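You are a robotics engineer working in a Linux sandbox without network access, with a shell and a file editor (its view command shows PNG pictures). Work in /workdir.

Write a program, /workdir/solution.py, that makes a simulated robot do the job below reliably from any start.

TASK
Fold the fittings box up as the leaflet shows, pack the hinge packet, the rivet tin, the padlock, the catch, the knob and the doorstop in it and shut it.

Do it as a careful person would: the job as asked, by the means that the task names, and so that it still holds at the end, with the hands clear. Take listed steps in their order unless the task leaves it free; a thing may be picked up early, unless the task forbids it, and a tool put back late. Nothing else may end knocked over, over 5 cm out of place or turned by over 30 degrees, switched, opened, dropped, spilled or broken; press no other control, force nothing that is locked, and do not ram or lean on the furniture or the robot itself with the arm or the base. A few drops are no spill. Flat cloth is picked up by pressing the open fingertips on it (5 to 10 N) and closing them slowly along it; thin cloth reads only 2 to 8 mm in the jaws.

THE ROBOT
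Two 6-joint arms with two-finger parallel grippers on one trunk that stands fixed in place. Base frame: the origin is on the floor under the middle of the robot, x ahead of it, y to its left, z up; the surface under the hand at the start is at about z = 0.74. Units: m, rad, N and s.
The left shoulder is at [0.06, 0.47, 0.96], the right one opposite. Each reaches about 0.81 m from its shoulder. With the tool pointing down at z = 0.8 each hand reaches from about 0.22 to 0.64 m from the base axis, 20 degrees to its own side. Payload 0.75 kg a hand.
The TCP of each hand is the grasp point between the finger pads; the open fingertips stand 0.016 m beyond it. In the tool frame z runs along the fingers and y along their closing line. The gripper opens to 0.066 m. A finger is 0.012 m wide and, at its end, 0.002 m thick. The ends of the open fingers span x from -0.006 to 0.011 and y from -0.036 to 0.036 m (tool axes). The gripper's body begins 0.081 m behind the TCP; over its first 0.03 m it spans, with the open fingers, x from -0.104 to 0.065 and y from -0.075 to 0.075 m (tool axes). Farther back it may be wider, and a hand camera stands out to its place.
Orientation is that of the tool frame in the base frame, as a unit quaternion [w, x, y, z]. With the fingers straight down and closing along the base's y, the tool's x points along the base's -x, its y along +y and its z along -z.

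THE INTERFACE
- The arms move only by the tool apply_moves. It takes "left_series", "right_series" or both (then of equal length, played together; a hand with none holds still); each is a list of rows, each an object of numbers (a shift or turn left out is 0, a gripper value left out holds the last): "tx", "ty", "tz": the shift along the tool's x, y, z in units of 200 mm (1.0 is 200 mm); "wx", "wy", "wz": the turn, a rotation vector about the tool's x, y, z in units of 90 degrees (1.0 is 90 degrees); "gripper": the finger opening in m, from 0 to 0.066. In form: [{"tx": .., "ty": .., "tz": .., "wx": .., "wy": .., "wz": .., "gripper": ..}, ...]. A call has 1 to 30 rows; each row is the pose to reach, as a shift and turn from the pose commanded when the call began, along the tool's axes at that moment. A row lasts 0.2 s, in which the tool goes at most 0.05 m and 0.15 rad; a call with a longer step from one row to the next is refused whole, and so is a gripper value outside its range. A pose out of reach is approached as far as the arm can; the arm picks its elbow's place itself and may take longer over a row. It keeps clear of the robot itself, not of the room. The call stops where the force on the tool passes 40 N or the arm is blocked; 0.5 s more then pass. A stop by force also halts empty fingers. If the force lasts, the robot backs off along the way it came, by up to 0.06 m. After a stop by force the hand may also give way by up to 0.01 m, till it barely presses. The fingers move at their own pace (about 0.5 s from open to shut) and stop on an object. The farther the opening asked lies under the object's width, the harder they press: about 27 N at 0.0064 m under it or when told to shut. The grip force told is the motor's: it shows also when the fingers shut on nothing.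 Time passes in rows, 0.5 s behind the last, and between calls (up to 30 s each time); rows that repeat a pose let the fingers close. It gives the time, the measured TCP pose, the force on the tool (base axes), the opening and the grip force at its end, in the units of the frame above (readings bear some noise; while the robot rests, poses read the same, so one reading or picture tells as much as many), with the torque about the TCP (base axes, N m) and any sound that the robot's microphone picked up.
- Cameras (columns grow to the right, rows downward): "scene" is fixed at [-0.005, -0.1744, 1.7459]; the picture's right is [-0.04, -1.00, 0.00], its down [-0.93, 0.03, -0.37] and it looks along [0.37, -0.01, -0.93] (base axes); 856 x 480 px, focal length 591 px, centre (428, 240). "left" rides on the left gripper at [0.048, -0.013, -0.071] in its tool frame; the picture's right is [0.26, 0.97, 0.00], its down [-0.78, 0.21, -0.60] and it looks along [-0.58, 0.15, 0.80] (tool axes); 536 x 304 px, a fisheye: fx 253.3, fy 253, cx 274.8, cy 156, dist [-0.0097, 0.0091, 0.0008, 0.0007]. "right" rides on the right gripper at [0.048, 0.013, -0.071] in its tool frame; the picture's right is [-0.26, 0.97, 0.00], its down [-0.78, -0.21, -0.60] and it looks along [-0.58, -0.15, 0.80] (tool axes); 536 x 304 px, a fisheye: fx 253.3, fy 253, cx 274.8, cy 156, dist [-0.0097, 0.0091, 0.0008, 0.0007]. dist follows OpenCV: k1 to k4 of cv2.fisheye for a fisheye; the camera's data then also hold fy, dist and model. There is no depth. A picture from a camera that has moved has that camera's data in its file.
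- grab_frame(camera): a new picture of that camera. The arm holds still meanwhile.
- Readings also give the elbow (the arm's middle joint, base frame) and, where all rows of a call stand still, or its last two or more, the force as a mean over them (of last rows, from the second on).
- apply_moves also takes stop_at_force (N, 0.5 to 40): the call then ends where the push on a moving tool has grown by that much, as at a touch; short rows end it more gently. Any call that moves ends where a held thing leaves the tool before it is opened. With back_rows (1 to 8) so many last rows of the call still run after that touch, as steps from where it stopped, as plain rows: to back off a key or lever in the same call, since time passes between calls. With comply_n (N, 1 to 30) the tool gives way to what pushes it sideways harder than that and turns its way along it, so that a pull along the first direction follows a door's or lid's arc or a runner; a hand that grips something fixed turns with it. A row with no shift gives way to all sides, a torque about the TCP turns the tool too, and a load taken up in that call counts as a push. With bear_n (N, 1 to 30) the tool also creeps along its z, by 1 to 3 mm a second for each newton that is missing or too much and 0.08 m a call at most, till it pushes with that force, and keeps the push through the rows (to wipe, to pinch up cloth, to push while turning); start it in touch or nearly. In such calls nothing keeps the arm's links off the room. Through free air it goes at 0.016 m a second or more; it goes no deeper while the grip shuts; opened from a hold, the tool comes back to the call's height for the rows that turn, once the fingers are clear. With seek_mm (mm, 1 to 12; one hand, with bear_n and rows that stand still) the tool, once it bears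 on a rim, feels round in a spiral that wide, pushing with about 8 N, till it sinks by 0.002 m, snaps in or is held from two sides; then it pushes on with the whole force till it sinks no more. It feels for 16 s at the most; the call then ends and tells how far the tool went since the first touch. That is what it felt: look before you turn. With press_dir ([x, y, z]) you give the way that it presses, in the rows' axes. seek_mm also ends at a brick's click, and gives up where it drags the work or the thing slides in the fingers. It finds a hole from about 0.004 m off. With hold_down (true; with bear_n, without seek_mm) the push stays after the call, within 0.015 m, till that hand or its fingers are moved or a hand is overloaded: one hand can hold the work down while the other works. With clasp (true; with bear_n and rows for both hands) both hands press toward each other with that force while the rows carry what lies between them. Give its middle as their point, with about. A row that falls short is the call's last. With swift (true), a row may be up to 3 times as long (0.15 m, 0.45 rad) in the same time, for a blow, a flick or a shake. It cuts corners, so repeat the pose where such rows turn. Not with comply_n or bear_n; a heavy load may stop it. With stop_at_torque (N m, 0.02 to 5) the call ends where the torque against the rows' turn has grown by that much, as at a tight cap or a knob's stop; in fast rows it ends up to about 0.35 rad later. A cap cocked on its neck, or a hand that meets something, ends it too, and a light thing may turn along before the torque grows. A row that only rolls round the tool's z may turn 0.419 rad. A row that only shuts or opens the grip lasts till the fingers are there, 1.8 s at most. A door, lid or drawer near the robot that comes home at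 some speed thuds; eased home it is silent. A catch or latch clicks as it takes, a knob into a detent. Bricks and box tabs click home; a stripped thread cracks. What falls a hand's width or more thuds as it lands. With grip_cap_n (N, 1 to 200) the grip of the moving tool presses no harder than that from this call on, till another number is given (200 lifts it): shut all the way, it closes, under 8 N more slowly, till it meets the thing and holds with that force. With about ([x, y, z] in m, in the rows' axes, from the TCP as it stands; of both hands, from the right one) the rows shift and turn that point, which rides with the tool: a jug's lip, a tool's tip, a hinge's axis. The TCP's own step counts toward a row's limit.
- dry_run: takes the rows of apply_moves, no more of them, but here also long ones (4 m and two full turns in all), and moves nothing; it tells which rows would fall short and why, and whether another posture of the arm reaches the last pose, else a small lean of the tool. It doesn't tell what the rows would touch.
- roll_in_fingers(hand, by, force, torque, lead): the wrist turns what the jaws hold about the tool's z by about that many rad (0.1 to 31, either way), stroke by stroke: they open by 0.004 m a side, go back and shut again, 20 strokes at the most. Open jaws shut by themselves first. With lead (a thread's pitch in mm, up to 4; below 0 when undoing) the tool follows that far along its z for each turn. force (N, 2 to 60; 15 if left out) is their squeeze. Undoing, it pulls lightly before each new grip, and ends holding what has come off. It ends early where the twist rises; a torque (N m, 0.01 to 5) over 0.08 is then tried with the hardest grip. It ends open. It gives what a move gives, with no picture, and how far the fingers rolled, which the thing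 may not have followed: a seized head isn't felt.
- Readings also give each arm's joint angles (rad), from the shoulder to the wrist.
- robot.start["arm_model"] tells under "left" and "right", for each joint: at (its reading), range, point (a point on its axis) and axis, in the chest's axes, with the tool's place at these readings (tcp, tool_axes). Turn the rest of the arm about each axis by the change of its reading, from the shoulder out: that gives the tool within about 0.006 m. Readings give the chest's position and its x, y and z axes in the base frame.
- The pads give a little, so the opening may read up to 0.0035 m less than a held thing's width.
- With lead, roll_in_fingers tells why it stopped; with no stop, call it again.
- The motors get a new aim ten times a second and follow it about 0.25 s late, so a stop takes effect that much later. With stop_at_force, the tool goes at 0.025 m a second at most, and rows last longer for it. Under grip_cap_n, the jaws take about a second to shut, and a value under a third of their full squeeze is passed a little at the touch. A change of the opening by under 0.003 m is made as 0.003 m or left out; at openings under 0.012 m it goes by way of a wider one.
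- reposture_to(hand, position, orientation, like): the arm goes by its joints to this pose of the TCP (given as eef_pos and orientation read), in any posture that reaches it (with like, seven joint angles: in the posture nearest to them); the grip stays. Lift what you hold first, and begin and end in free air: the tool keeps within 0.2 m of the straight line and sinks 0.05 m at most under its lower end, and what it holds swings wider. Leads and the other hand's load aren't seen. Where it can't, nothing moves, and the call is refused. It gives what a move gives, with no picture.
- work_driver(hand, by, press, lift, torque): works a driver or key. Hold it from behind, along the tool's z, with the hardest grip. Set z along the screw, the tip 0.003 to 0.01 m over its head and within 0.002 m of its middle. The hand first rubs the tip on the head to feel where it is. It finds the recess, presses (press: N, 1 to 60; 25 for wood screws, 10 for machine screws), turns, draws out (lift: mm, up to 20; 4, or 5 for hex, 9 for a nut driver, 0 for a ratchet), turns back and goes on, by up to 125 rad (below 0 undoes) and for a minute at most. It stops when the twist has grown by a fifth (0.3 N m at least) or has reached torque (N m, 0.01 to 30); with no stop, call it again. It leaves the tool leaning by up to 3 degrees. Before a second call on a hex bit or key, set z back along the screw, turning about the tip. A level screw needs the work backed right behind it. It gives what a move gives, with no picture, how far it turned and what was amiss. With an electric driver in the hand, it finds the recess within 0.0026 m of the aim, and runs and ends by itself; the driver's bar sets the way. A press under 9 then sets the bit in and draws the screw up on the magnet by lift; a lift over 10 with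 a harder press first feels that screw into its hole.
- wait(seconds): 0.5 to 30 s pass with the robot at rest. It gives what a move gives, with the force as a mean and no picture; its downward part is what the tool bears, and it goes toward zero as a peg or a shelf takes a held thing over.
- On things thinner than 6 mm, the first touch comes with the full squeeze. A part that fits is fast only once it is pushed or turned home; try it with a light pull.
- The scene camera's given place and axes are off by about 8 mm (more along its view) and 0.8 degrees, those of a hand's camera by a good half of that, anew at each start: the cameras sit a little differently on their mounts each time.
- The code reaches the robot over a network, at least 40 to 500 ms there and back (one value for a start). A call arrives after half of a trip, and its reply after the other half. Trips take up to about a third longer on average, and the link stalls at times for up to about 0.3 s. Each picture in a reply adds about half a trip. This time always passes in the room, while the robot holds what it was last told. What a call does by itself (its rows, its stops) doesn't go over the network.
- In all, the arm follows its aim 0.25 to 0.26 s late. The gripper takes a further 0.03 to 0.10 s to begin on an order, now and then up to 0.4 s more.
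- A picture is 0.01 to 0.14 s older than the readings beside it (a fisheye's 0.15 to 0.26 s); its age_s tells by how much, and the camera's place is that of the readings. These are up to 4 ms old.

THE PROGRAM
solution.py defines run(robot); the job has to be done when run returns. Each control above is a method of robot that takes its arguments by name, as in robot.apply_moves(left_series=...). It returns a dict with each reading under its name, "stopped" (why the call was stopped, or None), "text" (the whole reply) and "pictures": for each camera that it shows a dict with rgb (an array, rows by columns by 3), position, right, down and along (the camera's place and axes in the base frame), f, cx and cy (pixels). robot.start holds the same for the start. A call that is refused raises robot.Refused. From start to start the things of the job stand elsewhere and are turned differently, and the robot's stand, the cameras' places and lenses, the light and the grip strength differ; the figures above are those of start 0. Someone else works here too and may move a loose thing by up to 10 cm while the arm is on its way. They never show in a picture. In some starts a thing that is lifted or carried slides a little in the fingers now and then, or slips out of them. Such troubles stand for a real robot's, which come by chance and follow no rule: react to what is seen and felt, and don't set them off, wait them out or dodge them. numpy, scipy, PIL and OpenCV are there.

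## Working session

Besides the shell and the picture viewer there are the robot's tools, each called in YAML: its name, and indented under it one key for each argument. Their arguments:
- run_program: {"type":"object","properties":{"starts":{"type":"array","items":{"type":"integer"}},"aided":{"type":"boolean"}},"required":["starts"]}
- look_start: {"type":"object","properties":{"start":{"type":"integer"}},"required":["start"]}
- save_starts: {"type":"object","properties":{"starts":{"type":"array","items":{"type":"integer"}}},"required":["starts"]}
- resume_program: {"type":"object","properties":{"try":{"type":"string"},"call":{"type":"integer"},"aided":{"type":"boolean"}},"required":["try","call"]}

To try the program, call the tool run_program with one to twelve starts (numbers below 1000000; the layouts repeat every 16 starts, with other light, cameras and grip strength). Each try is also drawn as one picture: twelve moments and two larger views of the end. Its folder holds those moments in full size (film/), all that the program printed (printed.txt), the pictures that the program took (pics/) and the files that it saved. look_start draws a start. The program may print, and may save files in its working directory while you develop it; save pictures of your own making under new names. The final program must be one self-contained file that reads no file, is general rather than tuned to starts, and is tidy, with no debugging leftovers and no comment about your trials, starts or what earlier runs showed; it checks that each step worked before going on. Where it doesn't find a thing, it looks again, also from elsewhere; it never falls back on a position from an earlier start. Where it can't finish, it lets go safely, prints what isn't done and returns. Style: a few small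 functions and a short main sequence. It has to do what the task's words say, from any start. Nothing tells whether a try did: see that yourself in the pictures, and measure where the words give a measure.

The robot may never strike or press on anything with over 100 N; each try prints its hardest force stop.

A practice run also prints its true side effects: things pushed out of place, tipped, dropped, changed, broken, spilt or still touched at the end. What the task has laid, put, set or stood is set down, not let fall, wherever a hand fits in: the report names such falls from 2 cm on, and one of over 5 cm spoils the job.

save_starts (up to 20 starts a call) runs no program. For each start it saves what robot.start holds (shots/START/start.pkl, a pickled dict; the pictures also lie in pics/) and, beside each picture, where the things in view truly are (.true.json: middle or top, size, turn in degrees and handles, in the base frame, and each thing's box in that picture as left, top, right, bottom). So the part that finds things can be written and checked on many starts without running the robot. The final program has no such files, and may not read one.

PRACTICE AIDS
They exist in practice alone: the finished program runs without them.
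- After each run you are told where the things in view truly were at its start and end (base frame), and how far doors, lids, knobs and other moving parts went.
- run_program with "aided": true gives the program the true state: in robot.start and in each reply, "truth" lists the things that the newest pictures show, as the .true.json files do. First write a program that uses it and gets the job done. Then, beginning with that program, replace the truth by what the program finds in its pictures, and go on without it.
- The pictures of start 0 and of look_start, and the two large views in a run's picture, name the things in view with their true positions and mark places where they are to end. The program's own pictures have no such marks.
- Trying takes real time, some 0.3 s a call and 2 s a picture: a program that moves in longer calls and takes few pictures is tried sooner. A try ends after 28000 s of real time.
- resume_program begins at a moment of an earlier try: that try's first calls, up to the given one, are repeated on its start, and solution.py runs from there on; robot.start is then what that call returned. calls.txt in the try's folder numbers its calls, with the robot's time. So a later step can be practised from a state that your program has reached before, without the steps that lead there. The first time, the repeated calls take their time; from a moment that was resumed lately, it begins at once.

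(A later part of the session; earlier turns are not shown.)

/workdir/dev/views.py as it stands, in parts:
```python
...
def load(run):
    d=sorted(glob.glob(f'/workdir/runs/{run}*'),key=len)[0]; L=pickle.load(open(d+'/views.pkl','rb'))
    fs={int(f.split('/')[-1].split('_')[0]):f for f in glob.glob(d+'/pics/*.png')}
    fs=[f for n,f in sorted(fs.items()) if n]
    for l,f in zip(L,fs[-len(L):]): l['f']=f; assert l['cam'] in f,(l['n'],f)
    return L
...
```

```bash
cd /workdir; grep -n "FAILED\|force \|!!\|route\|====" runs/090_start72/log.txt | cut -c1-260 | head -50; echo; sed -n '/==== step 1 /,/==== step 2 /p' runs/090_start72/log.txt | cut -c1-220; cat src/h_carry.py
```

```text
1:==== step 0 call 0 t0 cpu1 01:41 finding the box
16:==== step 1 call 32 t99 cpu12 01:43 making room
53:==== step 2 call 167 t405 cpu34 01:50 the side walls
58:   force 183 left [ 32. -13.   1.] pry
74:==== step 3 call 221 t519 cpu38 01:52 the front ears
75:   route 223 right 21 29 [-7, 109]
76:222 t523 FAILED no way is clear ['fold_front_ears:1836', 'drag:1356', 'press:1306', 'travel:1035', 'park:1043', 'travel:1038', 'route:908'] l[-16  32  86]e[ 0  1 -2]w66F[-7  5  2] r[ 0 -2 30]e[ 0 -1 -2]w40F[ 9 11 -9]
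91:==== step 4 call 276 t651 cpu47 01:55 the front wall
100:   force 298 left [-12.  17.  26.] pry
111:==== step 5 call 324 t738 cpu51 01:57 locking the front wall
117:   !! 342 heard: click, click
119:   !! 344 stopped in row 2 (left hand): the force on the tool passed its limit at 40 N (the readings are from after the stop); the commanded pose is now the measured one
120:344 t772 FAILED stopped in row 2 (left hand): the force on the tool passed its limit at 40 N (the readings are from after the stop); the commanded pose is now the measured one ['lock_front:1850', 'seat_tabs:1591', 'move:858', 'play:843'] l[ 0 76  3]e[0 0 0
138:==== step 6 call 394 t907 cpu75 02:01 getting under the lid
160:==== step 7 call 462 t1032 cpu80 02:04 the back ears
172:==== step 8 call 515 t1156 cpu85 02:06 the back wall
178:==== step 9 call 532 t1187 cpu87 02:07 the wings
194:==== step 10 call 597 t1328 cpu93 02:11 the flap
201:==== step 11 call 624 t1388 cpu94 02:12 packing
235:   route 722 left 21 6 [29, -18]
238:   route 731 left 21 10 [-19, 18]
246:==== step 12 call 762 t1669 cpu109 02:17 shutting the lid
258:   !! 800 stopped in row 4 (left hand): the held thing left the tool; the commanded pose is now the measured one
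261:802 t1736 FAILED the flap does not go in ['shut:1899', 'tuck_flap:1793', 'guide:1779'] l[ 1 39 76]e[-3 -8 11]w26F[ 1  4 -6] r[ -1 -84  47]e[1 1 5]w66F[  6   2 -10]
275:   !! 853 stopped in row 3 (left hand): the held thing left the tool; the commanded pose is now the measured one
283:883 t1935 FAILED the lid does not stay shut ['shut:1905'] r[ -60 -212   95]e[ 0  0 -1]w66F[-2 -3  2]
304:==== step 13 call 962 t2130 cpu147 02:27 end

==== step 1 call 32 t99 cpu12 01:43 making room
32 t99 plan padlock 24.0 ('right', [0.0, 0.0, -1.0], [452, -432, 740, 0])
38 t114 item padlock [ 408 -364  740   10] 0.84 [-2.1 -4.3  0.   2. ]
38 t114 plan padlock 23.8 ('right', [0.0, 0.0, -1.0], [452, -432, 740, 0])
40 t117 item padlock [ 406 -364  740    9] 0.83 [-3.6 -3.8  0.   1. ]
45 t125 held ('padlock', 33.4)
54 t139 plan catch 16.6 ('left', [-0.53, 0.01, -0.85], [268, 440, 740, 45])
58 t153 item catch [250 194 740   4] 0.78 [-0.5 -3.5  0.   4. ]
58 t153 plan catch 16.6 ('left', [-0.53, -0.04, -0.85], [268, 440, 740, 45])
61 t157 item catch [250 194 740   4] 0.59 [ 0. -4.  0.  4.]
64 t163 held ('catch', 17.8)
73 t179 plan doorstop 20.1 ('left', [0.0, 0.0, -1.0], [450, 328, 740, 0])
78 t190 item doorstop [300 282 740   0] 0.98 [ 5. -2.  0.  0.]
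81 t196 held ('doorstop', 28.8)
92 t214 look l press 0.59 [349 -28 -28] [-0.5 -3.6 -0.7]
99 t229 look r press 0.49 [350 -27 -28] [ 0.9 -2.6 -0.7]
106 t241 state dragged [395  74  -4] l[ -2 104   3]e[ 0  4 -1]w50F[ 7 -6  0] r[  51 -223    4]e[2 0 0]w51F[-10  -7  13]
111 t245 look lr drag 0.57 [396  71  -5] [ 1.  -3.  -1.1]
115 t259 look l press 0.61 [396  70  -5] [ 1.  -3.9 -1. ]
121 t274 look r press 0.54 [396  72  -5] [ 1.3 -3.  -1.1]
126 t281 state dragged [395  81   0] l[ 3 97  3]e[-2  4 -1]w50F[12 -6  4] r[   4 -198    4]e[-1  4  0]w51F[-12  -5  13]
131 t285 look lr drag 0.57 [399  75   0] [ 1.6 -3.6 -0.4]
137 t304 item knob [636 270 740   0] 0.50 [  3.  -10.5   0.    0. ]
137 t304 item hinge packet [338 404 740  64] 0.28 [ 30. 784.   0. -87.]
137 t304 look S calibrate 0.54 [398  72   0] [ 1.3 -6.7 -0.4]
138 t304 sight None 0.54 [-0.5  1.  -0.5] [-0.1  0.1 -0.1]
141 t316 sight left 0.59 [ 2.1 -1.6  2.6] [-0.1  0.6 -0.1]
144 t327 sight left 0.57 [-1.1  1.4 -0.7] [-0.1 -0.4 -0.1]
146 t332 sight left 0.63 [0.5 1.1 0.9] [ 0.2 -0.   0. ]
149 t342 sight left 0.61 [0.8 0.1 0.8] [ 0.1 -0.4 -0.1]
154 t366 sight right 0.57 [ 1.2  0.4 -0.1] [-0.1 -0.3 -0.1]
157 t377 sight right 0.61 [ 0.4  0.1 -0.1] [ 0.  -0.   0.1]
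159 t381 sight right 0.59 [-0.9 -0.5 -0.9] [-0.1  0.  -0.1]
162 t392 sight right 0.58 [0.9 1.  0.1] [-0.3  0.3 -0.1]
167 t405 item knob [634 270 740   0] 0.54 [  1.5 -10.5   0.    0. ]
167 t405 item hinge packet [338 401 740  56] 0.28 [ 29.5 781.    0.   85. ]
167 t405 look S calibrate 0.54 [398  75   0] [ 1.5 -4.3 -0.4]
==== step 2 call 167 t405 cpu34 01:50 the side walls
# ---------------------------------------------------------------- carrying fittings

Plan = namedtuple('Plan', 'value arm take put place', defaults=[None] * 4)


def grasp(name, place, turn, lean, tilt=0):
    """The open fingers round a fitting, turned against its length, leaning along and tilted across the jaws."""
    axes, width = tool(place[3] + turn, lean), FITTINGS[name].width + 24
    tip = place[:3] + UP * (6 + 0.3 * abs(tilt)) - 4.5 * axes[:, 0] + 6 * axes[:, 2] * (1, 1, 0)
    return Goal(tip, rotation(yawed(place[3] + turn)[:, 0] * np.radians(tilt)) @ axes, width)


def plan(job, name, targets):
    """The way to take a fitting and put it on one of some targets that leaves the most room and reach to spare."""
    fitting, tree = FITTINGS[name], cKDTree(job.obstacles(but=name))

    def spare(arm, goal):
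        ease = arm.ease(goal, goal.backed(45))
        if ease < 0:
            return -np.inf
        balls = np.vstack([arm.balls(arm.solve(end)[0], goal.width) for end in (goal, goal.backed(25))])
        room = (tree.query(balls[:, :3])[0] - balls[:, 3] - 10 * (balls[:, 3] > 20)).min()
        return min(ease, room + 6, 3 * room + 28, headroom(balls)[balls[:, 3] > 20].min() - 10, 12)

    chosen = Plan(-np.inf)
    for arm, lean in product(job.arms, range(0, 57, 8)):
        takes = [(spare(arm, goal) - abs(tilt) / 3, turn, goal)
                 for turn in range(0, 360, 180 if fitting.turns else 10)
                 for tilt in ((0, -10, 10, -20, 20) if fitting.turns else (0,))
                 for goal in [grasp(name, job.places[name], turn, lean, tilt)]]
        for worth, turn, take in sorted(takes, key=lambda option: -option[0])[:4 if fitting.turns else 8]:
            for place, cost in targets if worth > -70 else ():
                put = grasp(name, place, turn * bool(fitting.turns), lean).opened(fitting.width + 9)
                value = worth - lean / 8 - cost - norm(rotation_vector(take.axes.T @ put.axes))
                if value + 12 > chosen.value and (room := spare(arm, put)) > max(-26, chosen.value - value):
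                    chosen = Plan(value + room, arm, take, put, place)
                    dbg(parts=(worth, room, lean))
    dbg(plan=(name, chosen.value, chosen.arm and chosen))
    return chosen


def sweep(job, name):
    """Looks for a fitting with the hands' cameras."""
    least = 0.45
    for arm, y in product(job.arms, (130, 300, 470)):
        if least < 0.7 and (goal := viewpoint(job, arm, 0, 0, 0, vec(430, y * arm.side, BENCH + 40))):
            job.travel(arm, goal)
            place, score = job.room.find(name, job.view(arm))
            dbg(item=(name, place, score))
            if score > least:
                job.places[name], least = place, score
    job.solids = job.room.solids(job.places)


def approach(job, name, targets):
    """Hovers over a fitting until the hand's camera has seen it where it is to be taken. Gives the plan."""
    searches = cycle((lambda: survey(job), lambda: sweep(job, name)))
    for _ in range(8):
        if name not in job.places:
            next(searches)()
            continue
        chosen = plan(job, name, targets)
        arm, expected = chosen.arm, job.places[name]
        if not arm:
            raise Failed(f'the {name} is out of reach')
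        job.travel(arm, chosen.take.backed(45))
        job.settle(arm)
        view = job.room.crop(job.view(arm), placed(footprint(name), expected))
        job.places[name], score = locate(view, name, expected)
        change = job.places[name] - expected
        dbg(item=(name, job.places[name], score))
        if score < 0.5:
            del job.places[name]
        elif norm(change[:2]) < 6 and abs(np.sin(np.radians(change[3]))) < 0.12:
            return chosen._replace(take=chosen.take.shifted(change[:3]))
    raise Failed(f'the {name} was not found')


def check_grip(arm, name):
    if not 10 < arm.width < FITTINGS[name].width + 7:
        raise Failed(f'the {name} is not in the fingers')


def set_down(job, arm, name, put):
    """Lifts the gripped fitting, takes it over a place, lowers it there and lets go of it."""
    arm.goal = arm.goal.opened(0)
    job.move(arm, arm.goal.raised(40), step=15)
    check_grip(arm, name)
    job.travel(arm, put.raised(65).opened(0))
    job.settle(arm, 2)
    check_grip(arm, name)
    job.move(arm, put.raised(8).opened(0), step=15)
    job.settle(arm, 2)
    job.move(arm, put.raised(-1).opened(0), step=4)
    check_grip(arm, name)
    arm.cargo = arm.cargo[:0]
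    job.grip(arm, max(arm.width + 9, put.width))
    job.move(arm, arm.goal.raised(25), arm.goal.raised(65), step=15)


def carry(job, name, targets):
    """Picks a fitting up and sets it down on one of some targets. If that goes wrong, it puts it back."""
    _, arm, take, put, place = approach(job, name, targets)
    job.move(arm, take.backed(20), take, step=12)
    job.settle(arm)
    job.grip(arm, 0, 6)
    dbg(held=(name, arm.width))
    check_grip(arm, name)
    body = placed(FITTINGS[name].shape * 0.75, job.places.pop(name))
    arm.cargo = np.c_[(body - arm.position) @ arm.axes, np.full(len(body), 8)]
    try:
        set_down(job, arm, name, put)
    except Failed:
        if len(arm.cargo) and arm.width > 10:
            set_down(job, arm, name, take)
        raise
    finally:
        arm.cargo = arm.cargo[:0]
        job.places[name] = vec(*arm.tip[:2], *place[2:])
    job.places[name] = place


def bare_spots(job, name, keep_free, near):
    """Targets on bare bench for a fitting, each with a cost that grows with its distance from a point."""
    free = job.room.bare & ~keep_free & ~grown(cells(job.obstacles(but=name)), 5)
    room = cv2.distanceTransform(np.uint8(free), cv2.DIST_L2, 5) * CELL - norm(footprint(name)[:, :2], axis=1).max()
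    cost = norm(MAP - near, axis=2) / 25 - np.minimum(room, 20) / 4 + np.where(room < 4, 1000, 0)
    spots = []
    while len(spots) < 14 and cost.min() < 500:
        spots.append((MAP.reshape(-1, 3)[cost.argmin()], cost.min()))
        cost[norm(MAP - spots[-1][0], axis=2) < 45] = 1000
    return [(vec(*spot, yaw), cost - spots[0][1]) for spot, cost in spots for yaw in range(0, 360, 45)]


def clear_way(job, places):
    """Moves the fittings that lie where the box will be slid, on its way to some places, aside."""
    way = [job.box.place, *places]
    steps = np.vstack([np.linspace(a, b, 12) for a, b in zip(way, way[1:])])
    finger = Box(*places[-1]).point(vec(*product((-20, 0, 20), (-320, -335), [0])))  # where one goes under the flap
    swept = grown(cells(np.vstack([finger, *(Box(*place, job.box.angles).surface() for place in steps)])), 25)
    for name in FITTINGS:
        if name in job.places and (cells(placed(footprint(name), job.places[name])) & swept).any():
            carry(job, name, bare_spots(job, name, grown(swept, 8), job.places[name][:3]))


def pack(job, name):
    """Puts a fitting on its spot in the box, by way of a nearer place on the bench if the hand needs that."""
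    def spots():
        return [(vec(*job.box.point((*FITTINGS[name].spot, 3)), job.box.place[2] + turn), 0) for turn in (90, -90)]

    if name in job.places:
        near = vec(400, 330 * np.sign(job.places[name][1]), BENCH)
        stops = bare_spots(job, name, grown(cells(job.box.surface()), 50), near)
        if plan(job, name, stops).value > plan(job, name, spots()).value + 26:
            carry(job, name, stops)
    carry(job, name, spots())
    job.stowed.add(name)
```

```bash
cd /workdir; sed -n '53,137p' runs/090_start72/log.txt | cut -c1-250; sed -n '225,245p' runs/090_start72/log.txt | cut -c1-200; cd dev; cat > t23.py <<'E'
from views import *
L=load('090_start72'); last={}
for l in L:
    for k,t in l['truth'].items():
        if 'leaflet' in k:
            c=(tuple(np.round(np.array(t['centre'])*1000)),t.get('yaw'))
            if last.get(k)!=c: print(l['n'],l['caller'],k,c); last[k]=c
E
python3 t23.py
```

```text
==== step 2 call 167 t405 cpu34 01:50 the side walls
171 t424 look r press 0.60 [398  76   0] [ 1.3 -2.7 -0.3]
179 t439 look l pry 0.60 [398  73   0] [ 1.3 -4.7 -0.3]
181 t442 state lean0.5 [397  78   0] l[120  10   6]e[3 4 0]w66F[13 -4  5] r[ 1 -3  7]e[0 0 1]w40F[-2  1 22]
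182 t444 state lean0.8 [397  78   0] l[115  12   7]e[-4  2  0]w66F[12 -2  6] r[ 1 -3  7]e[0 0 0]w40F[-3  3 21]
   force 183 left [ 32. -13.   1.] pry
183 t446 state lean1 [397  79   0] l[114  11   6]e[-1  1  0]w66F[ 32 -13   1] r[ 1 -3  7]e[0 0 0]w41F[-6 -1 24]
184 t449 state 20 [396  79   1] fs=30 l[108  11  32]e[-5  3  8]w66F[26 -8 -3] r[ 1 -3  7]e[0 1 0]w41F[-5  2 22]
185 t452 state pried [396  79   1] fs=40 l[103  11  40]e[-6  3  6]w66F[25 -8  0] r[ 1 -3  7]e[-1  1  0]w40F[-5  2 24]
188 t454 look l pry 0.57 [397  73   0] [ 0.8 -5.8 -0.6] fs=17/17
192 t468 state bent [395  78   1] fs=149 ffe=-35 fbe=-35 l[55  8 29]e[3 2 3]w30F[ 5 -2 15] r[ 1 -3  7]e[-2  0  0]w40F[ 1  4 22]
198 t474 look lr bend 0.47 [396  74   1] [ 0.9 -4.3 -0.4] fs=86/87 ffe=-17/-16 fbe=-16/-16
202 t484 look l pry 0.58 [397  74   0] [ 1.5 -3.6 -0.7]
204 t488 state lean0.5 [395  77   1] fs=87 ffe=-16 fbe=-16 l[-118   10    4]e[-4  0 -1]w66F[-12   5  14] r[ 0 -2  7]e[-1  0  0]w39F[ 6  5 20]
205 t489 state lean0.8 [393  76   1] fs=87 ffe=-16 fbe=-16 l[-116   10    5]e[ 0 -1  0]w66F[-11  -1  16] r[ 0 -2  7]e[-2 -1  0]w38F[15 14 18]
206 t490 state lean1 [391  74   1] fs=87 ffe=-16 fbe=-16 l[-114   12    5]e[0 0 0]w66F[-17   4  14] r[-1 -2  7]e[-3 -1  0]w38F[19 18 17]
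207 t493 state 20 [391  73   1] fs=87 ns=18 ffe=-16 fbe=-16 l[-111   11   21]e[ 0 -2 -2]w66F[-16   2  -9] r[ 0 -2  6]e[-2 -2  0]w38F[12  9 18]
208 t496 state pried [392  73   1] fs=87 ns=37 ffe=-16 fbe=-16 l[-105   11   35]e[ 3 -2  2]w66F[-14   0  -4] r[-1 -2  6]e[-2 -3  0]w39F[10  4 23]
211 t498 look l pry 0.62 [392  70   0] [ 0.2 -3.4 -0.8] ns=16/15
215 t513 state bent [392  73   1] fs=87 ns=147 ffe=-16 nfe=-28 fbe=-16 nbe=-28 l[-48   8  31]e[4 1 1]w29F[-5  5 12] r[ 0 -2  7]e[-1 -3  0]w40F[-2 -5 27]
221 t519 look lr bend 0.43 [393  69   0] [ 0.9 -3.9 -0.9] ns=86/86 nfe=-5/-12 nbe=-5/-12
==== step 3 call 221 t519 cpu38 01:52 the front ears
   route 223 right 21 29 [-7, 109]
222 t523 FAILED no way is clear ['fold_front_ears:1836', 'drag:1356', 'press:1306', 'travel:1035', 'park:1043', 'travel:1038', 'route:908'] l[-16  32  86]e[ 0  1 -2]w66F[-7  5  2] r[ 0 -2 30]e[ 0 -1 -2]w40F[ 9 11 -9]
232 t552 item knob [635 270 740   0] 0.54 [  2. -11.   0.   0.]
232 t552 item hinge packet [328 390 740  60] 0.24 [ 19.5 769.5   0.   89. ]
232 t552 look S review 0.50 [394  71   0] [ 1.4 -4.4 -0.8]
234 t560 look l press 0.47 [395  71   0] [ 1.9 -3.6 -1.1]
241 t576 look r press 0.51 [394  73   0] [ 0.9 -1.7 -0.9]
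247 t585 state dragged [392  46   0] fs=87 ns=86 ffe=-16 nfe=-12 fbe=-16 nbe=-12 l[ 1 98  3]e[ 1  5 -1]w50F[-7 12 13] r[  -3 -207    4]e[-1 -5  0]w50F[6 8 5]
252 t588 look lr drag 0.48 [392  43  -1] [ 0.2 -2.6 -0.6]
255 t598 look r press 0.43 [393  43   0] [ 0.8 -3.3 -0.1]
260 t608 look l fold_ear 0.56 [391  43  -1] [ 0.1 -2.5 -0.6] nfe=-12/-12
263 t622 state bent [391  45   0] fs=87 ns=83 ffe=-16 nfe=138 fbe=-16 nbe=-12 l[-69  29  24]e[-4 -3 -1]w12F[0 4 2] r[  3 -55   7]e[ 1 -1  0]w66F[ 0  4 21]
267 t626 look lr fold_ear 0.47 [392  42   0] [ 1.1 -2.6 -0.2] nfe=81/81
269 t632 look l fold_ear 0.53 [391  40  -1] [ 0.2 -5.4 -0.6] ffe=-15/-16
272 t647 state bent [391  44   0] fs=83 ns=82 ffe=136 nfe=81 fbe=-16 nbe=-12 l[67 28 26]e[ 1 -1 -1]w12F[-8  8  2] r[  2 -55   6]e[ 1 -1  0]w66F[-1  3 22]
276 t651 look lr fold_ear 0.42 [393  40   0] [ 1.7 -3.8 -0.2] ffe=79/80
==== step 4 call 276 t651 cpu47 01:55 the front wall
282 t660 look l pry 0.53 [393  41   0] [ 1.5 -2.8 -0.4]
284 t664 state lean0.5 [390  44   0] fs=81 ns=82 ffe=80 nfe=81 fbe=-16 nbe=-12 l[  8 148  11]e[0 2 0]w66F[-7 11 11] r[  3 -55   6]e[0 0 0]w66F[ 0 -1 21]
285 t665 state lean0.8 [390  44   0] fs=81 ns=82 ffe=80 nfe=81 fbe=-16 nbe=-12 l[  8 149  11]e[0 0 0]w66F[-6 11 11] r[  3 -55   6]e[0 0 0]w66F[ 2 -2 20]
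286 t666 state lean1 [390  44   0] fs=81 ns=82 ffe=80 nfe=81 fbe=-16 nbe=-12 l[  8 146  11]e[ 0 -2  0]w66F[-2 11 13] r[  3 -55   6]e[0 0 0]w66F[ 1 -2 22]
287 t669 state 20 [391  44   0] F=10 T=14 I=13 fs=81 ns=82 ffe=80 nfe=81 fbe=-16 nbe=-12 l[  8 136  52]e[ 1 -7  4]w66F[ 0  8 -6] r[  2 -55   6]e[0 0 0]w66F[ 1 -2 23]
288 t672 state pried [391  43   0] F=3 fs=81 ns=82 ffe=80 nfe=81 fbe=-16 nbe=-12 l[ -4 111  74]e[-11 -23   7]w66F[ 0  0 -7] r[  2 -54   6]e[0 0 0]w66F[ 1 -1 21]
291 t674 look l pry 0.48 [392  40  -1] [ 0.6 -2.7 -0.6] F=2/3
296 t680 look l pry 0.53 [393  40  -1] [ 1.8 -2.6 -0.7]
   force 298 left [-12.  17.  26.] pry
298 t684 state lean0.5 [390  43   0] F=3 fs=81 ns=82 ffe=80 nfe=81 fbe=-16 nbe=-12 l[  8 150  11]e[-1  4  0]w66F[-12  17  26] r[  3 -55   6]e[ 0 -1  0]w65F[ 0  1 18]
299 t685 state lean0.8 [390  43   0] F=3 fs=81 ns=82 ffe=80 nfe=81 fbe=-16 nbe=-12 l[  8 150  11]e[0 0 0]w66F[-1 13 20] r[  3 -55   6]e[0 0 0]w66F[-2 -3 22]
300 t686 state lean1 [390  43   0] F=3 fs=81 ns=82 ffe=80 nfe=81 fbe=-16 nbe=-12 l[  8 150  11]e[0 0 0]w66F[-7 18 20] r[  3 -55   6]e[0 0 0]w66F[ 4 -1 21]
301 t689 state 20 [391  42   0] F=15 T=10 I=9 fs=81 ns=82 ffe=80 nfe=81 fbe=-16 nbe=-12 l[  6 135  52]e[ -1 -10   4]w66F[ 0 10 -6] r[  2 -55   6]e[0 0 0]w66F[ 1 -3 22]
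302 t692 state pried [391  42   0] F=28 T=11 I=10 fs=81 ns=82 ffe=80 nfe=81 fbe=-16 nbe=-12 l[  3 120  70]e[ -4 -16   3]w66F[ 1  4 -6] r[  2 -55   6]e[0 0 0]w66F[ 3 -1 23]
305 t694 look l pry 0.50 [391  39  -1] [-0.1 -2.6 -0.9] F=9/9
310 t711 state bent [391  42   0] F=91 T=8 I=7 fs=80 ns=82 ffe=93 nfe=81 fbe=-16 nbe=-12 l[  5  30 108]e[ 0 -3  1]w66F[-5  7  2] r[  2 -55   6]e[ 0 -1  0]w66F[-1  0 23]
315 t715 look lr bend 0.40 [392  38  -1] [ 1.3 -3.8 -1. ] F=52/51
319 t733 state bent [391  41   0] F=24 T=83 I=9 fs=80 ns=81 ffe=80 nfe=81 fbe=-16 nbe=-12 l[  8 117  24]e[ 0 -1  1]w8F[-6  8  6] r[  2 -54   6]e[ 0 -1  0]w66F[-2  2 24]
324 t738 look lr prefold_wall 0.32 [390  49  -1] [-0.8  7.8 -0.9] F=38/36 T=43/48 I=18/2 fbe=-11/-16
==== step 5 call 324 t738 cpu51 01:57 locking the front wall
329 t749 state 85 [391  41   0] F=68 T=72 I=4 fs=80 ns=81 ffe=84 nfe=84 fbe=-16 nbe=-12 l[ 5 99 56]e[ 0  4 -3]w66F[-7  6  5] r[  2 -54   6]e[ 0 -1  0]w66F[-3 -1 25]
332 t753 state 112 [391  41   0] F=83 T=86 I=29 fs=80 ns=81 ffe=94 nfe=95 fbe=-16 nbe=-12 l[10 66 38]e[5 4 6]w48F[-8  8 14] r[  2 -54   6]e[ 1 -1  0]w66F[-1  0 26]
334 t756 state 160 [391  41   0] F=89 T=90 I=72 fs=80 ns=81 ffe=90 nfe=90 fbe=-16 nbe=-12 l[ 8 68 25]e[ 3 -5  7]w25F[-5  1  8] r[  2 -54   6]e[ 0 -1  0]w66F[-2  1 25]
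337 t760 state low [391  42   0] F=89 T=93 I=68 fs=80 ns=81 ffe=90 nfe=90 fbe=-16 nbe=-12 l[ 5 66 13]e[ 1 -3  3]w33F[-6  5  6] r[  2 -55   6]e[ 0 -1  0]w66F[-2  0 24]
339 t763 state pinched [388  45   2] F=90 T=70 I=110 fs=80 ns=81 ffe=90 nfe=90 fbe=-16 nbe=-12 l[ 5 68 16]e[ -6 -12   3]w8F[  5 -12  -5] r[  2 -56   6]e[-1  1  0]w66F[-1  3 22]
   !! 342 heard: click, click
342 t770 state dragged [387  46   2] F=90 T=80 I=100 fs=80 ns=81 ffe=90 nfe=90 fbe=-16 nbe=-12 l[ 3 68  9]e[ -9 -10  -3]w9F[  7 -16  14] r[  3 -57   6]e[-1  1  0]w66F[ 0  5 21]
   !! 344 stopped in row 2 (left hand): the force on the tool passed its limit at 40 N (the readings are from after the stop); the commanded pose is now the measured one
344 t772 FAILED stopped in row 2 (left hand): the force on the tool passed its limit at 40 N (the readings are from after the stop); the commanded pose is now the measured one ['lock_front:1850', 'seat_tabs:1591', 'move:858', 'play:843'] l[ 0 76  3]e
354 t799 item knob [638 276 740   0] 0.52 [ 5.5 -4.5  0.   0. ]
354 t799 item hinge packet [344 410 740  56] 0.31 [ 35.5 790.5   0.   85. ]
354 t799 look S review 0.50 [387  45   2] [-0.3 -1.5 -0.1] T=55/81 I=117/98 fs=85/90 ffe=80/90 nfe=78/90
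364 t831 look S inspect 0.46 [388  44   1] [ 1.2 -2.2 -0.7] F=89/90 T=56/81 I=117/98 ffe=81/90 nfe=81/90
364 t831 look S inspect 0.46 [388  44   1] [ 1.3 -2.2 -0.7] T=56/81 I=117/98 ffe=81/90 nfe=80/90
364 t831 look S inspect 0.46 [388  44   1] [ 1.3 -2.3 -0.7] T=56/81 I=117/98 ffe=81/90 nfe=80/90
364 t831 look S inspect 0.46 [388  44   1] [ 1.2 -2.3 -0.7] F=89/90 T=56/81 I=117/98 ffe=81/90 nfe=81/90
364 t831 look S inspect 0.46 [388  44   1] [ 1.2 -2.2 -0.7] T=56/81 I=117/98 ffe=81/90 nfe=81/90
366 t856 look r press 0.38 [388  42   3] [ 1.  -3.6  0.7] T=57/81 I=115/98 fs=85/90 ns=84/91 ffe=80/90 nfe=78/90
373 t871 state 112 [387  46   2] F=90 T=81 I=98 fs=90 ns=91 ffe=90 nfe=90 fbe=-16 nbe=-12 l[ 6 65 16]e[ 1  7 -4]w30F[ 1 -1  3] r[  4 -56   6]e[2 0 0]w66F[-1  3 24]
375 t874 state 160 [387  46   2] F=90 T=81 I=98 fs=90 ns=91 ffe=90 nfe=90 fbe=-16 nbe=-12 l[ 6 68 15]e[ 2  7 -3]w24F[-8 10  3] r[  4 -56   6]e[2 0 0]w66F[ 0  3 23]
378 t877 state low [387  46   2] F=90 T=81 I=98 fs=90 ns=91 ffe=90 nfe=90 fbe=-16 nbe=-12 l[ 3 60  7]e[-1  1 -3]w33F[-5  7  4] r[  4 -56   6]e[2 0 0]w66F[-1  3 24]
380 t881 state pinched [386  47   3] F=90 T=81 I=99 fs=90 ns=91 ffe=90 nfe=90 fbe=-16 nbe=-12 l[ 6 68  8]e[-1 -3  0]w8F[ 12 -15  -7] r[  3 -57   7]e[1 0 0]w66F[-1  4 23]
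383 t888 state dragged [385  47   3] F=90 T=81 I=99 fs=90 ns=91 ffe=90 nfe=90 fbe=-16 nbe=-12 l[ 5 69  2]e[-3 -3 -3]w9F[ 7 -8 19] r[  3 -56   6]e[1 0 0]w66F[ 1  5 22]
386 t892 state low [385  47   3] F=90 T=81 I=98 fs=90 ns=91 ffe=90 nfe=90 fbe=-16 nbe=-12 l[ 9 67 11]e[1 2 0]w18F[ 4 -4 -6] r[  3 -56   6]e[1 0 0]w66F[ 1  4 24]
388 t896 state pinched [385  47   3] F=90 T=82 I=99 fs=90 ns=91 ffe=90 nfe=90 fbe=-16 nbe=-12 l[ 9 68 12]e[ 1 -3  0]w8F[ 12 -16  -5] r[  3 -56   6]e[1 0 0]w66F[ 1  5 23]
391 t902 state dragged [385  48   3] F=90 T=82 I=98 fs=90 ns=91 ffe=90 nfe=90 fbe=-16 nbe=-12 l[ 5 68  3]e[-3 -2 -7]w9F[  8 -11  15] r[  3 -57   6]e[1 0 0]w66F[ 1  5 23]
687 t1521 item padlock [ 458 -432  740    0] 0.84 [-1.5 -3.7  0.   1. ]
690 t1527 held ('padlock', 33.4)
699 t1546 plan catch 23.2 ('left', [0.0, 0.0, -1.0], [375, 300, 740, 90])
699 t1546 plan catch 8.7 ('left', [0.0, 0.0, -1.0], [434, 27, 743, 89])
699 t1546 plan catch 8.7 ('left', [0.0, 0.0, -1.0], [434, 27, 743, 89])
706 t1567 item catch [263 444 740  47] 0.82 [ 6.  -1.5  0.   0. ]
709 t1573 held ('catch', 17.8)
721 t1594 plan knob -45.6 ('left', [0.46, 0.26, -0.85], [385, 312, 740, 90])
721 t1594 plan knob -65.9 ('left', [0.14, 0.02, -0.99], [330, 47, 743, 89])
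721 t1594 plan knob -65.9 ('left', [0.14, 0.02, -0.99], [330, 47, 743, 89])
   route 722 left 21 6 [29, -18]
726 t1603 item knob [638 274 740   0] 0.95 [ 5.  -7.5  0.   0. ]
729 t1609 held ('knob', 26.700000000000003)
   route 731 left 21 10 [-19, 18]
739 t1628 plan doorstop 24.0 ('left', [0.0, 0.0, -1.0], [385, 310, 740, 270])
739 t1628 plan doorstop 21.6 ('left', [0.0, 0.0, -1.0], [380, 43, 743, -91])
739 t1628 plan doorstop 21.6 ('left', [0.0, 0.0, -1.0], [380, 43, 743, -91])
745 t1641 item doorstop [448 326 740   0] 0.96 [ 4.5 -5.5  0.   0. ]
745 t1641 plan doorstop 21.4 ('left', [0.0, 0.0, -1.0], [380, 43, 743, -91])
748 t1645 item doorstop [448 326 740   0] 0.97 [ 4.5 -6.   0.   0. ]
751 t1650 held ('doorstop', 28.8)
6 calibrate leaflet ((np.float64(640.0), np.float64(530.0), np.float64(873.0)), -90.0)
154 calibrate leaflet ((np.float64(625.0), np.float64(-1100.0), np.float64(873.0)), -90.0)
167 calibrate leaflet ((np.float64(640.0), np.float64(530.0), np.float64(873.0)), -90.0)
171 press leaflet ((np.float64(625.0), np.float64(-1100.0), np.float64(873.0)), -90.0)
232 review leaflet ((np.float64(640.0), np.float64(530.0), np.float64(873.0)), -90.0)
488 press leaflet ((np.float64(667.0), np.float64(-9.0), np.float64(873.0)), -96.0)
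630 pack_all leaflet ((np.float64(640.0), np.float64(530.0), np.float64(873.0)), -90.0)
726 carry leaflet ((np.float64(667.0), np.float64(-9.0), np.float64(873.0)), -96.0)
745 carry leaflet ((np.float64(661.0), np.float64(549.0), np.float64(873.0)), -85.0)
780 tip_lid leaflet ((np.float64(667.0), np.float64(-9.0), np.float64(873.0)), -96.0)
812 review leaflet ((np.float64(661.0), np.float64(549.0), np.float64(873.0)), -85.0)
839 tip_lid leaflet ((np.float64(667.0), np.float64(-9.0), np.float64(873.0)), -96.0)
873 review leaflet ((np.float64(661.0), np.float64(549.0), np.float64(873.0)), -85.0)
917 tip_lid leaflet ((np.float64(667.0), np.float64(-9.0), np.float64(873.0)), -96.0)
952 review leaflet ((np.float64(661.0), np.float64(549.0), np.float64(873.0)), -85.0)
956 review leaflet ((np.float64(667.0), np.float64(-9.0), np.float64(873.0)), -96.0)
960 review leaflet ((np.float64(661.0), np.float64(549.0), np.float64(873.0)), -85.0)
962 review leaflet ((np.float64(667.0), np.float64(-9.0), np.float64(873.0)), -96.0)
```

```bash
cd /workdir; sed -n 110,320p src/i_fold.py
```

```text
    def turned(self, angle):
        return rotation(self.axis * np.radians(angle))

    def goal(self, box, angle, beyond=0, depth=0, behind=1.5, inward=0, lift=0):
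        """The finger at the panel's edge, or beyond it, or some depth down its back, pushing inward and lifting."""
        tilt, turn = np.interp(angle, (50, 100), (self.scoop, 25)), self.turned(angle)
        p = self.point + turn @ (self.outward * (self.reach + beyond) - UP * behind)
        p -= depth * self.turned(max(angle, 94 - tilt)) @ self.outward
        return at(box, vec(*p[:2], max(p[2], 0)), self.axes(tilt), OPEN - 36 * ramp(angle, 95, 135), self.finger,
                  turn @ (UP * lift - self.outward * inward))


SIDES = Crease('far side', (96.4, 15), 51.4, 141, -90, 30, 10), Crease('near side', (-96.4, 15), 51.4, 141, -90, 12, 12)
FRONT = Crease('front', (0, 74.1), 105.9, 195, 0, 8, 9, 18)
FLAP = Crease('flap', (0, -263.3), 42.8, 175, 0, 8, 13)


def pry(job, arm, crease, force):
    """Presses a fingertip against a flat panel's edge and lifts the panel by it, so that it stays off the bench."""
    def goal(angle, **options):
        return crease.goal(job.box, angle, **options)

    def braced(angle, share=1):
        return held.pushing(job.box.axes @ crease.outward * 0.55 * share * force * np.cos(np.radians(angle)))

    def lift(*angles):
        job.move(arm, *(goal(a, behind=1, inward=force, lift=spring(crease.length, a, crease.reach) + 2)
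                        for a in angles), also=[braced(a) for a in angles], step=30, hold=6)

    held = job.other(arm).rebase()
    job.travel(arm, goal(0, beyond=5).raised(25))
    job.move(arm, goal(0, beyond=5).raised(7))
    job.settle(arm, 1)
    job.look(arm)
    job.box.angles[crease.name] = 1
    job.move(arm, goal(0, beyond=4).raised(3), goal(0, beyond=4, lift=-4), step=2)
    arm.steady = True
    for share in (0.5, 0.8, 1):
        job.move(arm, goal(0, inward=share * force, lift=-4), also=[braced(0, share)], step=2)
        dbg(state=f'lean{share}')
        if share < 1:  # where the finger has got to tells best where the edge is
            job.box.place[:2] += (arm.tip - arm.goal.tip)[:2]
            held = held._replace(tip=job.other(arm).tip)
    arm.steady = False
    lift(4, 8, 12, 16, 20)
    dbg(state='20')
    lift(23, 26, 29, 32)
    dbg(state='pried')
    job.move(arm, goal(32), goal(32, beyond=15), also=[held])
    job.look(arm, scan={crease.name: range(1, 32, 6)})


def bend(job, arm, crease, end, dwell):
    """Bends a raised panel over to an angle and keeps it there a while, so that the card takes a set."""
    def pushed(a):
        lift = spring(crease.length, a, crease.reach - 14) * (1 - 0.4 * ramp(a, 90, 150)) + 6 * ramp(a, 150, 172)
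        return crease.goal(job.box, a, depth=14, inward=150 / crease.reach * ramp(a, 80, 40), lift=lift)

    start = job.box.angle(crease.name)
    job.travel(arm, crease.goal(job.box, max(start - 12, 30), beyond=15))
    job.settle(arm, 2)
    job.move(arm, crease.goal(job.box, max(start - 12, min(start, 30)), beyond=6, depth=14), step=15)
    job.move(arm, *map(pushed, np.linspace(start, end, int((end - start) / 10) + 2)), step=15)
    job.wait(dwell)
    dbg(state='bent')
    arm.bias, rest = np.zeros(6), 0.58 * end
    job.move(arm, *(crease.goal(job.box, a, depth=14) for a in np.linspace(end, rest - 18, 8)))
    job.move(arm, arm.goal.raised(35))
    if crease in SIDES:  # an upright wall is best seen from inside
        job.move(arm, at(job.box, crease.point - 80 * crease.outward + (0, 25, 85), tool(-90, 30)))
    ears = {name: (-5,) for name, panel in PANELS.items() if panel.parent == crease.name and 'ear' in name}
    job.look(*job.arms, scan={crease.name: (start, *rest + np.arange(-28, 15, 7)), **ears})


def fold(job, arm, how, crease, end, dwell, least):
    """Creases a panel, while the other hand holds the box, until it stands at some least angle by itself."""
    hold(job, job.other(arm), how)
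    job.unsure, bends = {crease.name: ANY_ANGLE}, 0
    for tries in range(10):
        angle = job.box.angle(crease.name)
        if angle >= least - 4 * max(bends - 1, 0):
            return
        if crease.reach * np.radians(angle) < 7:
            pry(job, arm, crease, crease.force * (1, 1.1, 0.9)[tries % 3])
        else:
            bend(job, arm, crease, min(end + 6 * bends, 172), dwell)
            bends += 1
    raise Failed(f'the {crease.name} does not stay up')


def ear_goal(box, name, angle, width=12, above=0, off=1.5, force=0):
    """The narrowly open fingers astride an ear's end, one of them against its outer face."""
    su, sv = (1 if 'far' in name else -1), (1 if 'front' in name else -1)
    p, axes = box.on(name, (su * (118.4 + above), sv * 119.7, -off), {name: angle})
    down, along, normal = -su * axes[:, 0], axes[:, 1], axes[:, 2]
    if su > 0:  # on the far side the hand leans away from the leaflet
        out = vec(0.7, -0.7 * sv, 0)
        down = unit(down + 0.22 * (out @ along) * along + 0.18 * max(out @ normal, 0) * normal)
    x = unit(sv * (along - down * (along @ down)))
    return Goal(box.point(p + normal * width / 2), box.axes @ vec(x, np.cross(down, x), down).T, width,
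                box.axes @ normal * force)


def fold_ear(job, arm, how, name, end, least):
    """Swings an ear of a standing side wall in, until it stays at some least angle."""
    def goal(*arguments, **options):
        return ear_goal(job.box, name, *arguments, **options)

    hold(job, job.other(arm), how)
    job.unsure = {name: range(-44, 112, 9)}
    for _ in range(3):
        start = job.box.angle(name)
        if start >= least:
            return
        job.travel(arm, goal(start, 30, above=45, off=15))
        job.settle(arm, 2)
        job.look(arm, scan={name: (start, start - 14, start - 28)})
        start = job.box.angle(name)
        job.move(arm, goal(start, 30, off=15), goal(start, off=5))
        job.move(arm, *(goal(a, force=spring(60, a, 48)) for a in np.linspace(start, end, int((end - start) / 7.5) + 1)),
                 step=15, turn=0.14)
        job.wait(6)
        dbg(state='bent')
        arm.bias, rest = np.zeros(6), 0.58 * end
        job.move(arm, *map(goal, np.linspace(end, rest, 6)), goal(rest, 24, off=12), goal(rest, 24, above=60, off=12),
                 turn=0.14)
        job.look(*job.arms, scan={name: (start, -20, -40, -60, *rest + np.arange(-28, 15, 7))})
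        end += 5
    if job.box.angle(name) < least - 2:
        raise Failed(f'the {name} does not stay in')


def prefold_wall(job):
    """Takes the half raised front wall between the fingers and turns them, which bends its two upper hinges."""
    def goal(front, tilt, width=8, reach=48, off=2):
        p, _ = job.box.on('front', (0, 74.1 + reach, off), {'front': front})
        return at(job.box, p, FRONT.axes(tilt), width, -FRONT.finger)

    arm, front = job.left, job.box.angle('front')
    hold(job, job.right, BEHIND_BASE)
    job.unsure = dict.fromkeys(('front', 'top', 'inner'), ANY_ANGLE)
    job.travel(arm, goal(front, 90 - front, 30, 125, 15))
    job.move(arm, goal(front, 90 - front, 30, off=15), goal(front, 90 - front, off=4))
    job.move(arm, *(goal(front + (20 - front) * t, 90 - front + (front - 123) * t) for t in np.linspace(0.2, 1, 5)))
    job.settle(arm, 2)
    job.wait(6)
    dbg(state='bent')
    arm.bias = np.zeros(6)
    job.move(arm, goal(30, -10), goal(40, 0), goal(40, 0, 30, off=10))
    job.move(arm, arm.goal.raised(80))
    job.look(*job.arms, scan={'front': (35, 49), 'top': (50,), 'inner': (3, 18, 33)})


def roll_wall(job):
    """Rolls the inner wall over the ears and down inside, while the other finger pushes the front wall upright."""
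    def goal(front, roll, reach=38, off=0, astride=False):
        angles = {'front': front, 'top': min(roll, 90), 'inner': max(roll - 90, 0)}
        p, axes = job.box.on('inner', (0, 131.9 + reach, -SKIN - off), angles)
        tilt = 20 * ramp(roll, 160, 110)
        width = (77 + 33 / np.tan(np.radians(front)) - p[1]) / np.cos(np.radians(tilt)) if astride else OPEN
        return at(job.box, (0, *p[1:]), FRONT.axes(tilt), min(width, OPEN), -FRONT.finger, 2 * axes[:, 2])

    arm, front, roll = job.left, job.box.angle('front'), job.box.angle('top') + job.box.angle('inner')
    hold(job, job.right, BEHIND_BASE)
    job.unsure = dict.fromkeys(('front', 'top', 'inner'), ANY_ANGLE)
    if front < 75:
        first, *later = np.maximum([(66, 87), (70, 102), (75, 112)], [(front, roll + more) for more in (8, 12, 18)])
        job.travel(arm, goal(front, roll, 30, 20).raised(20))
        job.move(arm, goal(front, roll, 30, 20))
        job.settle(arm, 2)
        job.move(arm, *(goal(*way) for way in np.linspace((front, roll, 30), (*first, 38), 5)), step=15)
        dbg(state='85')
        job.move(arm, *(goal(*way) for way in later), step=10)
    else:
        job.travel(arm, goal(front, min(roll, 150), astride=True).raised(60))
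        job.settle(arm, 2)
        job.move(arm, goal(front, min(roll, 150), astride=True), step=10)
    roll = np.clip(roll + 18, 112, 150)
    job.move(arm, *(goal(max(a, front), roll, astride=True) for a in (75, 82, 90)), step=5)
    dbg(state='112')
    job.move(arm, *(goal(90, max(a, roll), astride=True) for a in (120, 135, 150, 160)), step=10)
    dbg(state='160')


def seat_tabs(job):
    """Pinches the inner wall against the front wall and drags it down till its tabs click or it goes no further."""
    def goal(v, z, width, push=0):
        return at(job.box, (0, v, z), FRONT.axes(0), width, push=(0, 0, push))

    arm, clicks, slides = job.left, job.clicks, 0
    for _ in range(4):
        if job.clicks >= clicks + 2 or slides == 2 or arm.width > 38:
            break
        low = goal(62, 9, 33, -2) if arm.width > 15 else goal(70, 11, 18)  # only a low pinch makes the tabs slide
        job.grip(arm, low.width, 3, grip_cap_n=200)
        job.move(arm, low, step=3)
        dbg(state='low')
        z = job.box.local(arm.tip)[2]
        job.move(arm, goal(70, z, low.width), goal(70, z, 12), goal(76, z, 0, 3), hold=8)
        dbg(state='pinched')
        if arm.width < 10.5:
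            job.move(arm, goal(76, z, 0, -18), hold=2)
            job.move(arm, goal(76, z - 2, 0, -18), hold=15, grip_cap_n=10)
            slides += job.box.local(arm.tip)[2] < z - 4
            dbg(state='dragged')
    job.move(arm, goal(70, 15, max(arm.width + 10, 30)), hold=3, grip_cap_n=200)
    job.move(arm, arm.goal.raised(90))
    return job.clicks >= clicks + 2 or slides == 2
```

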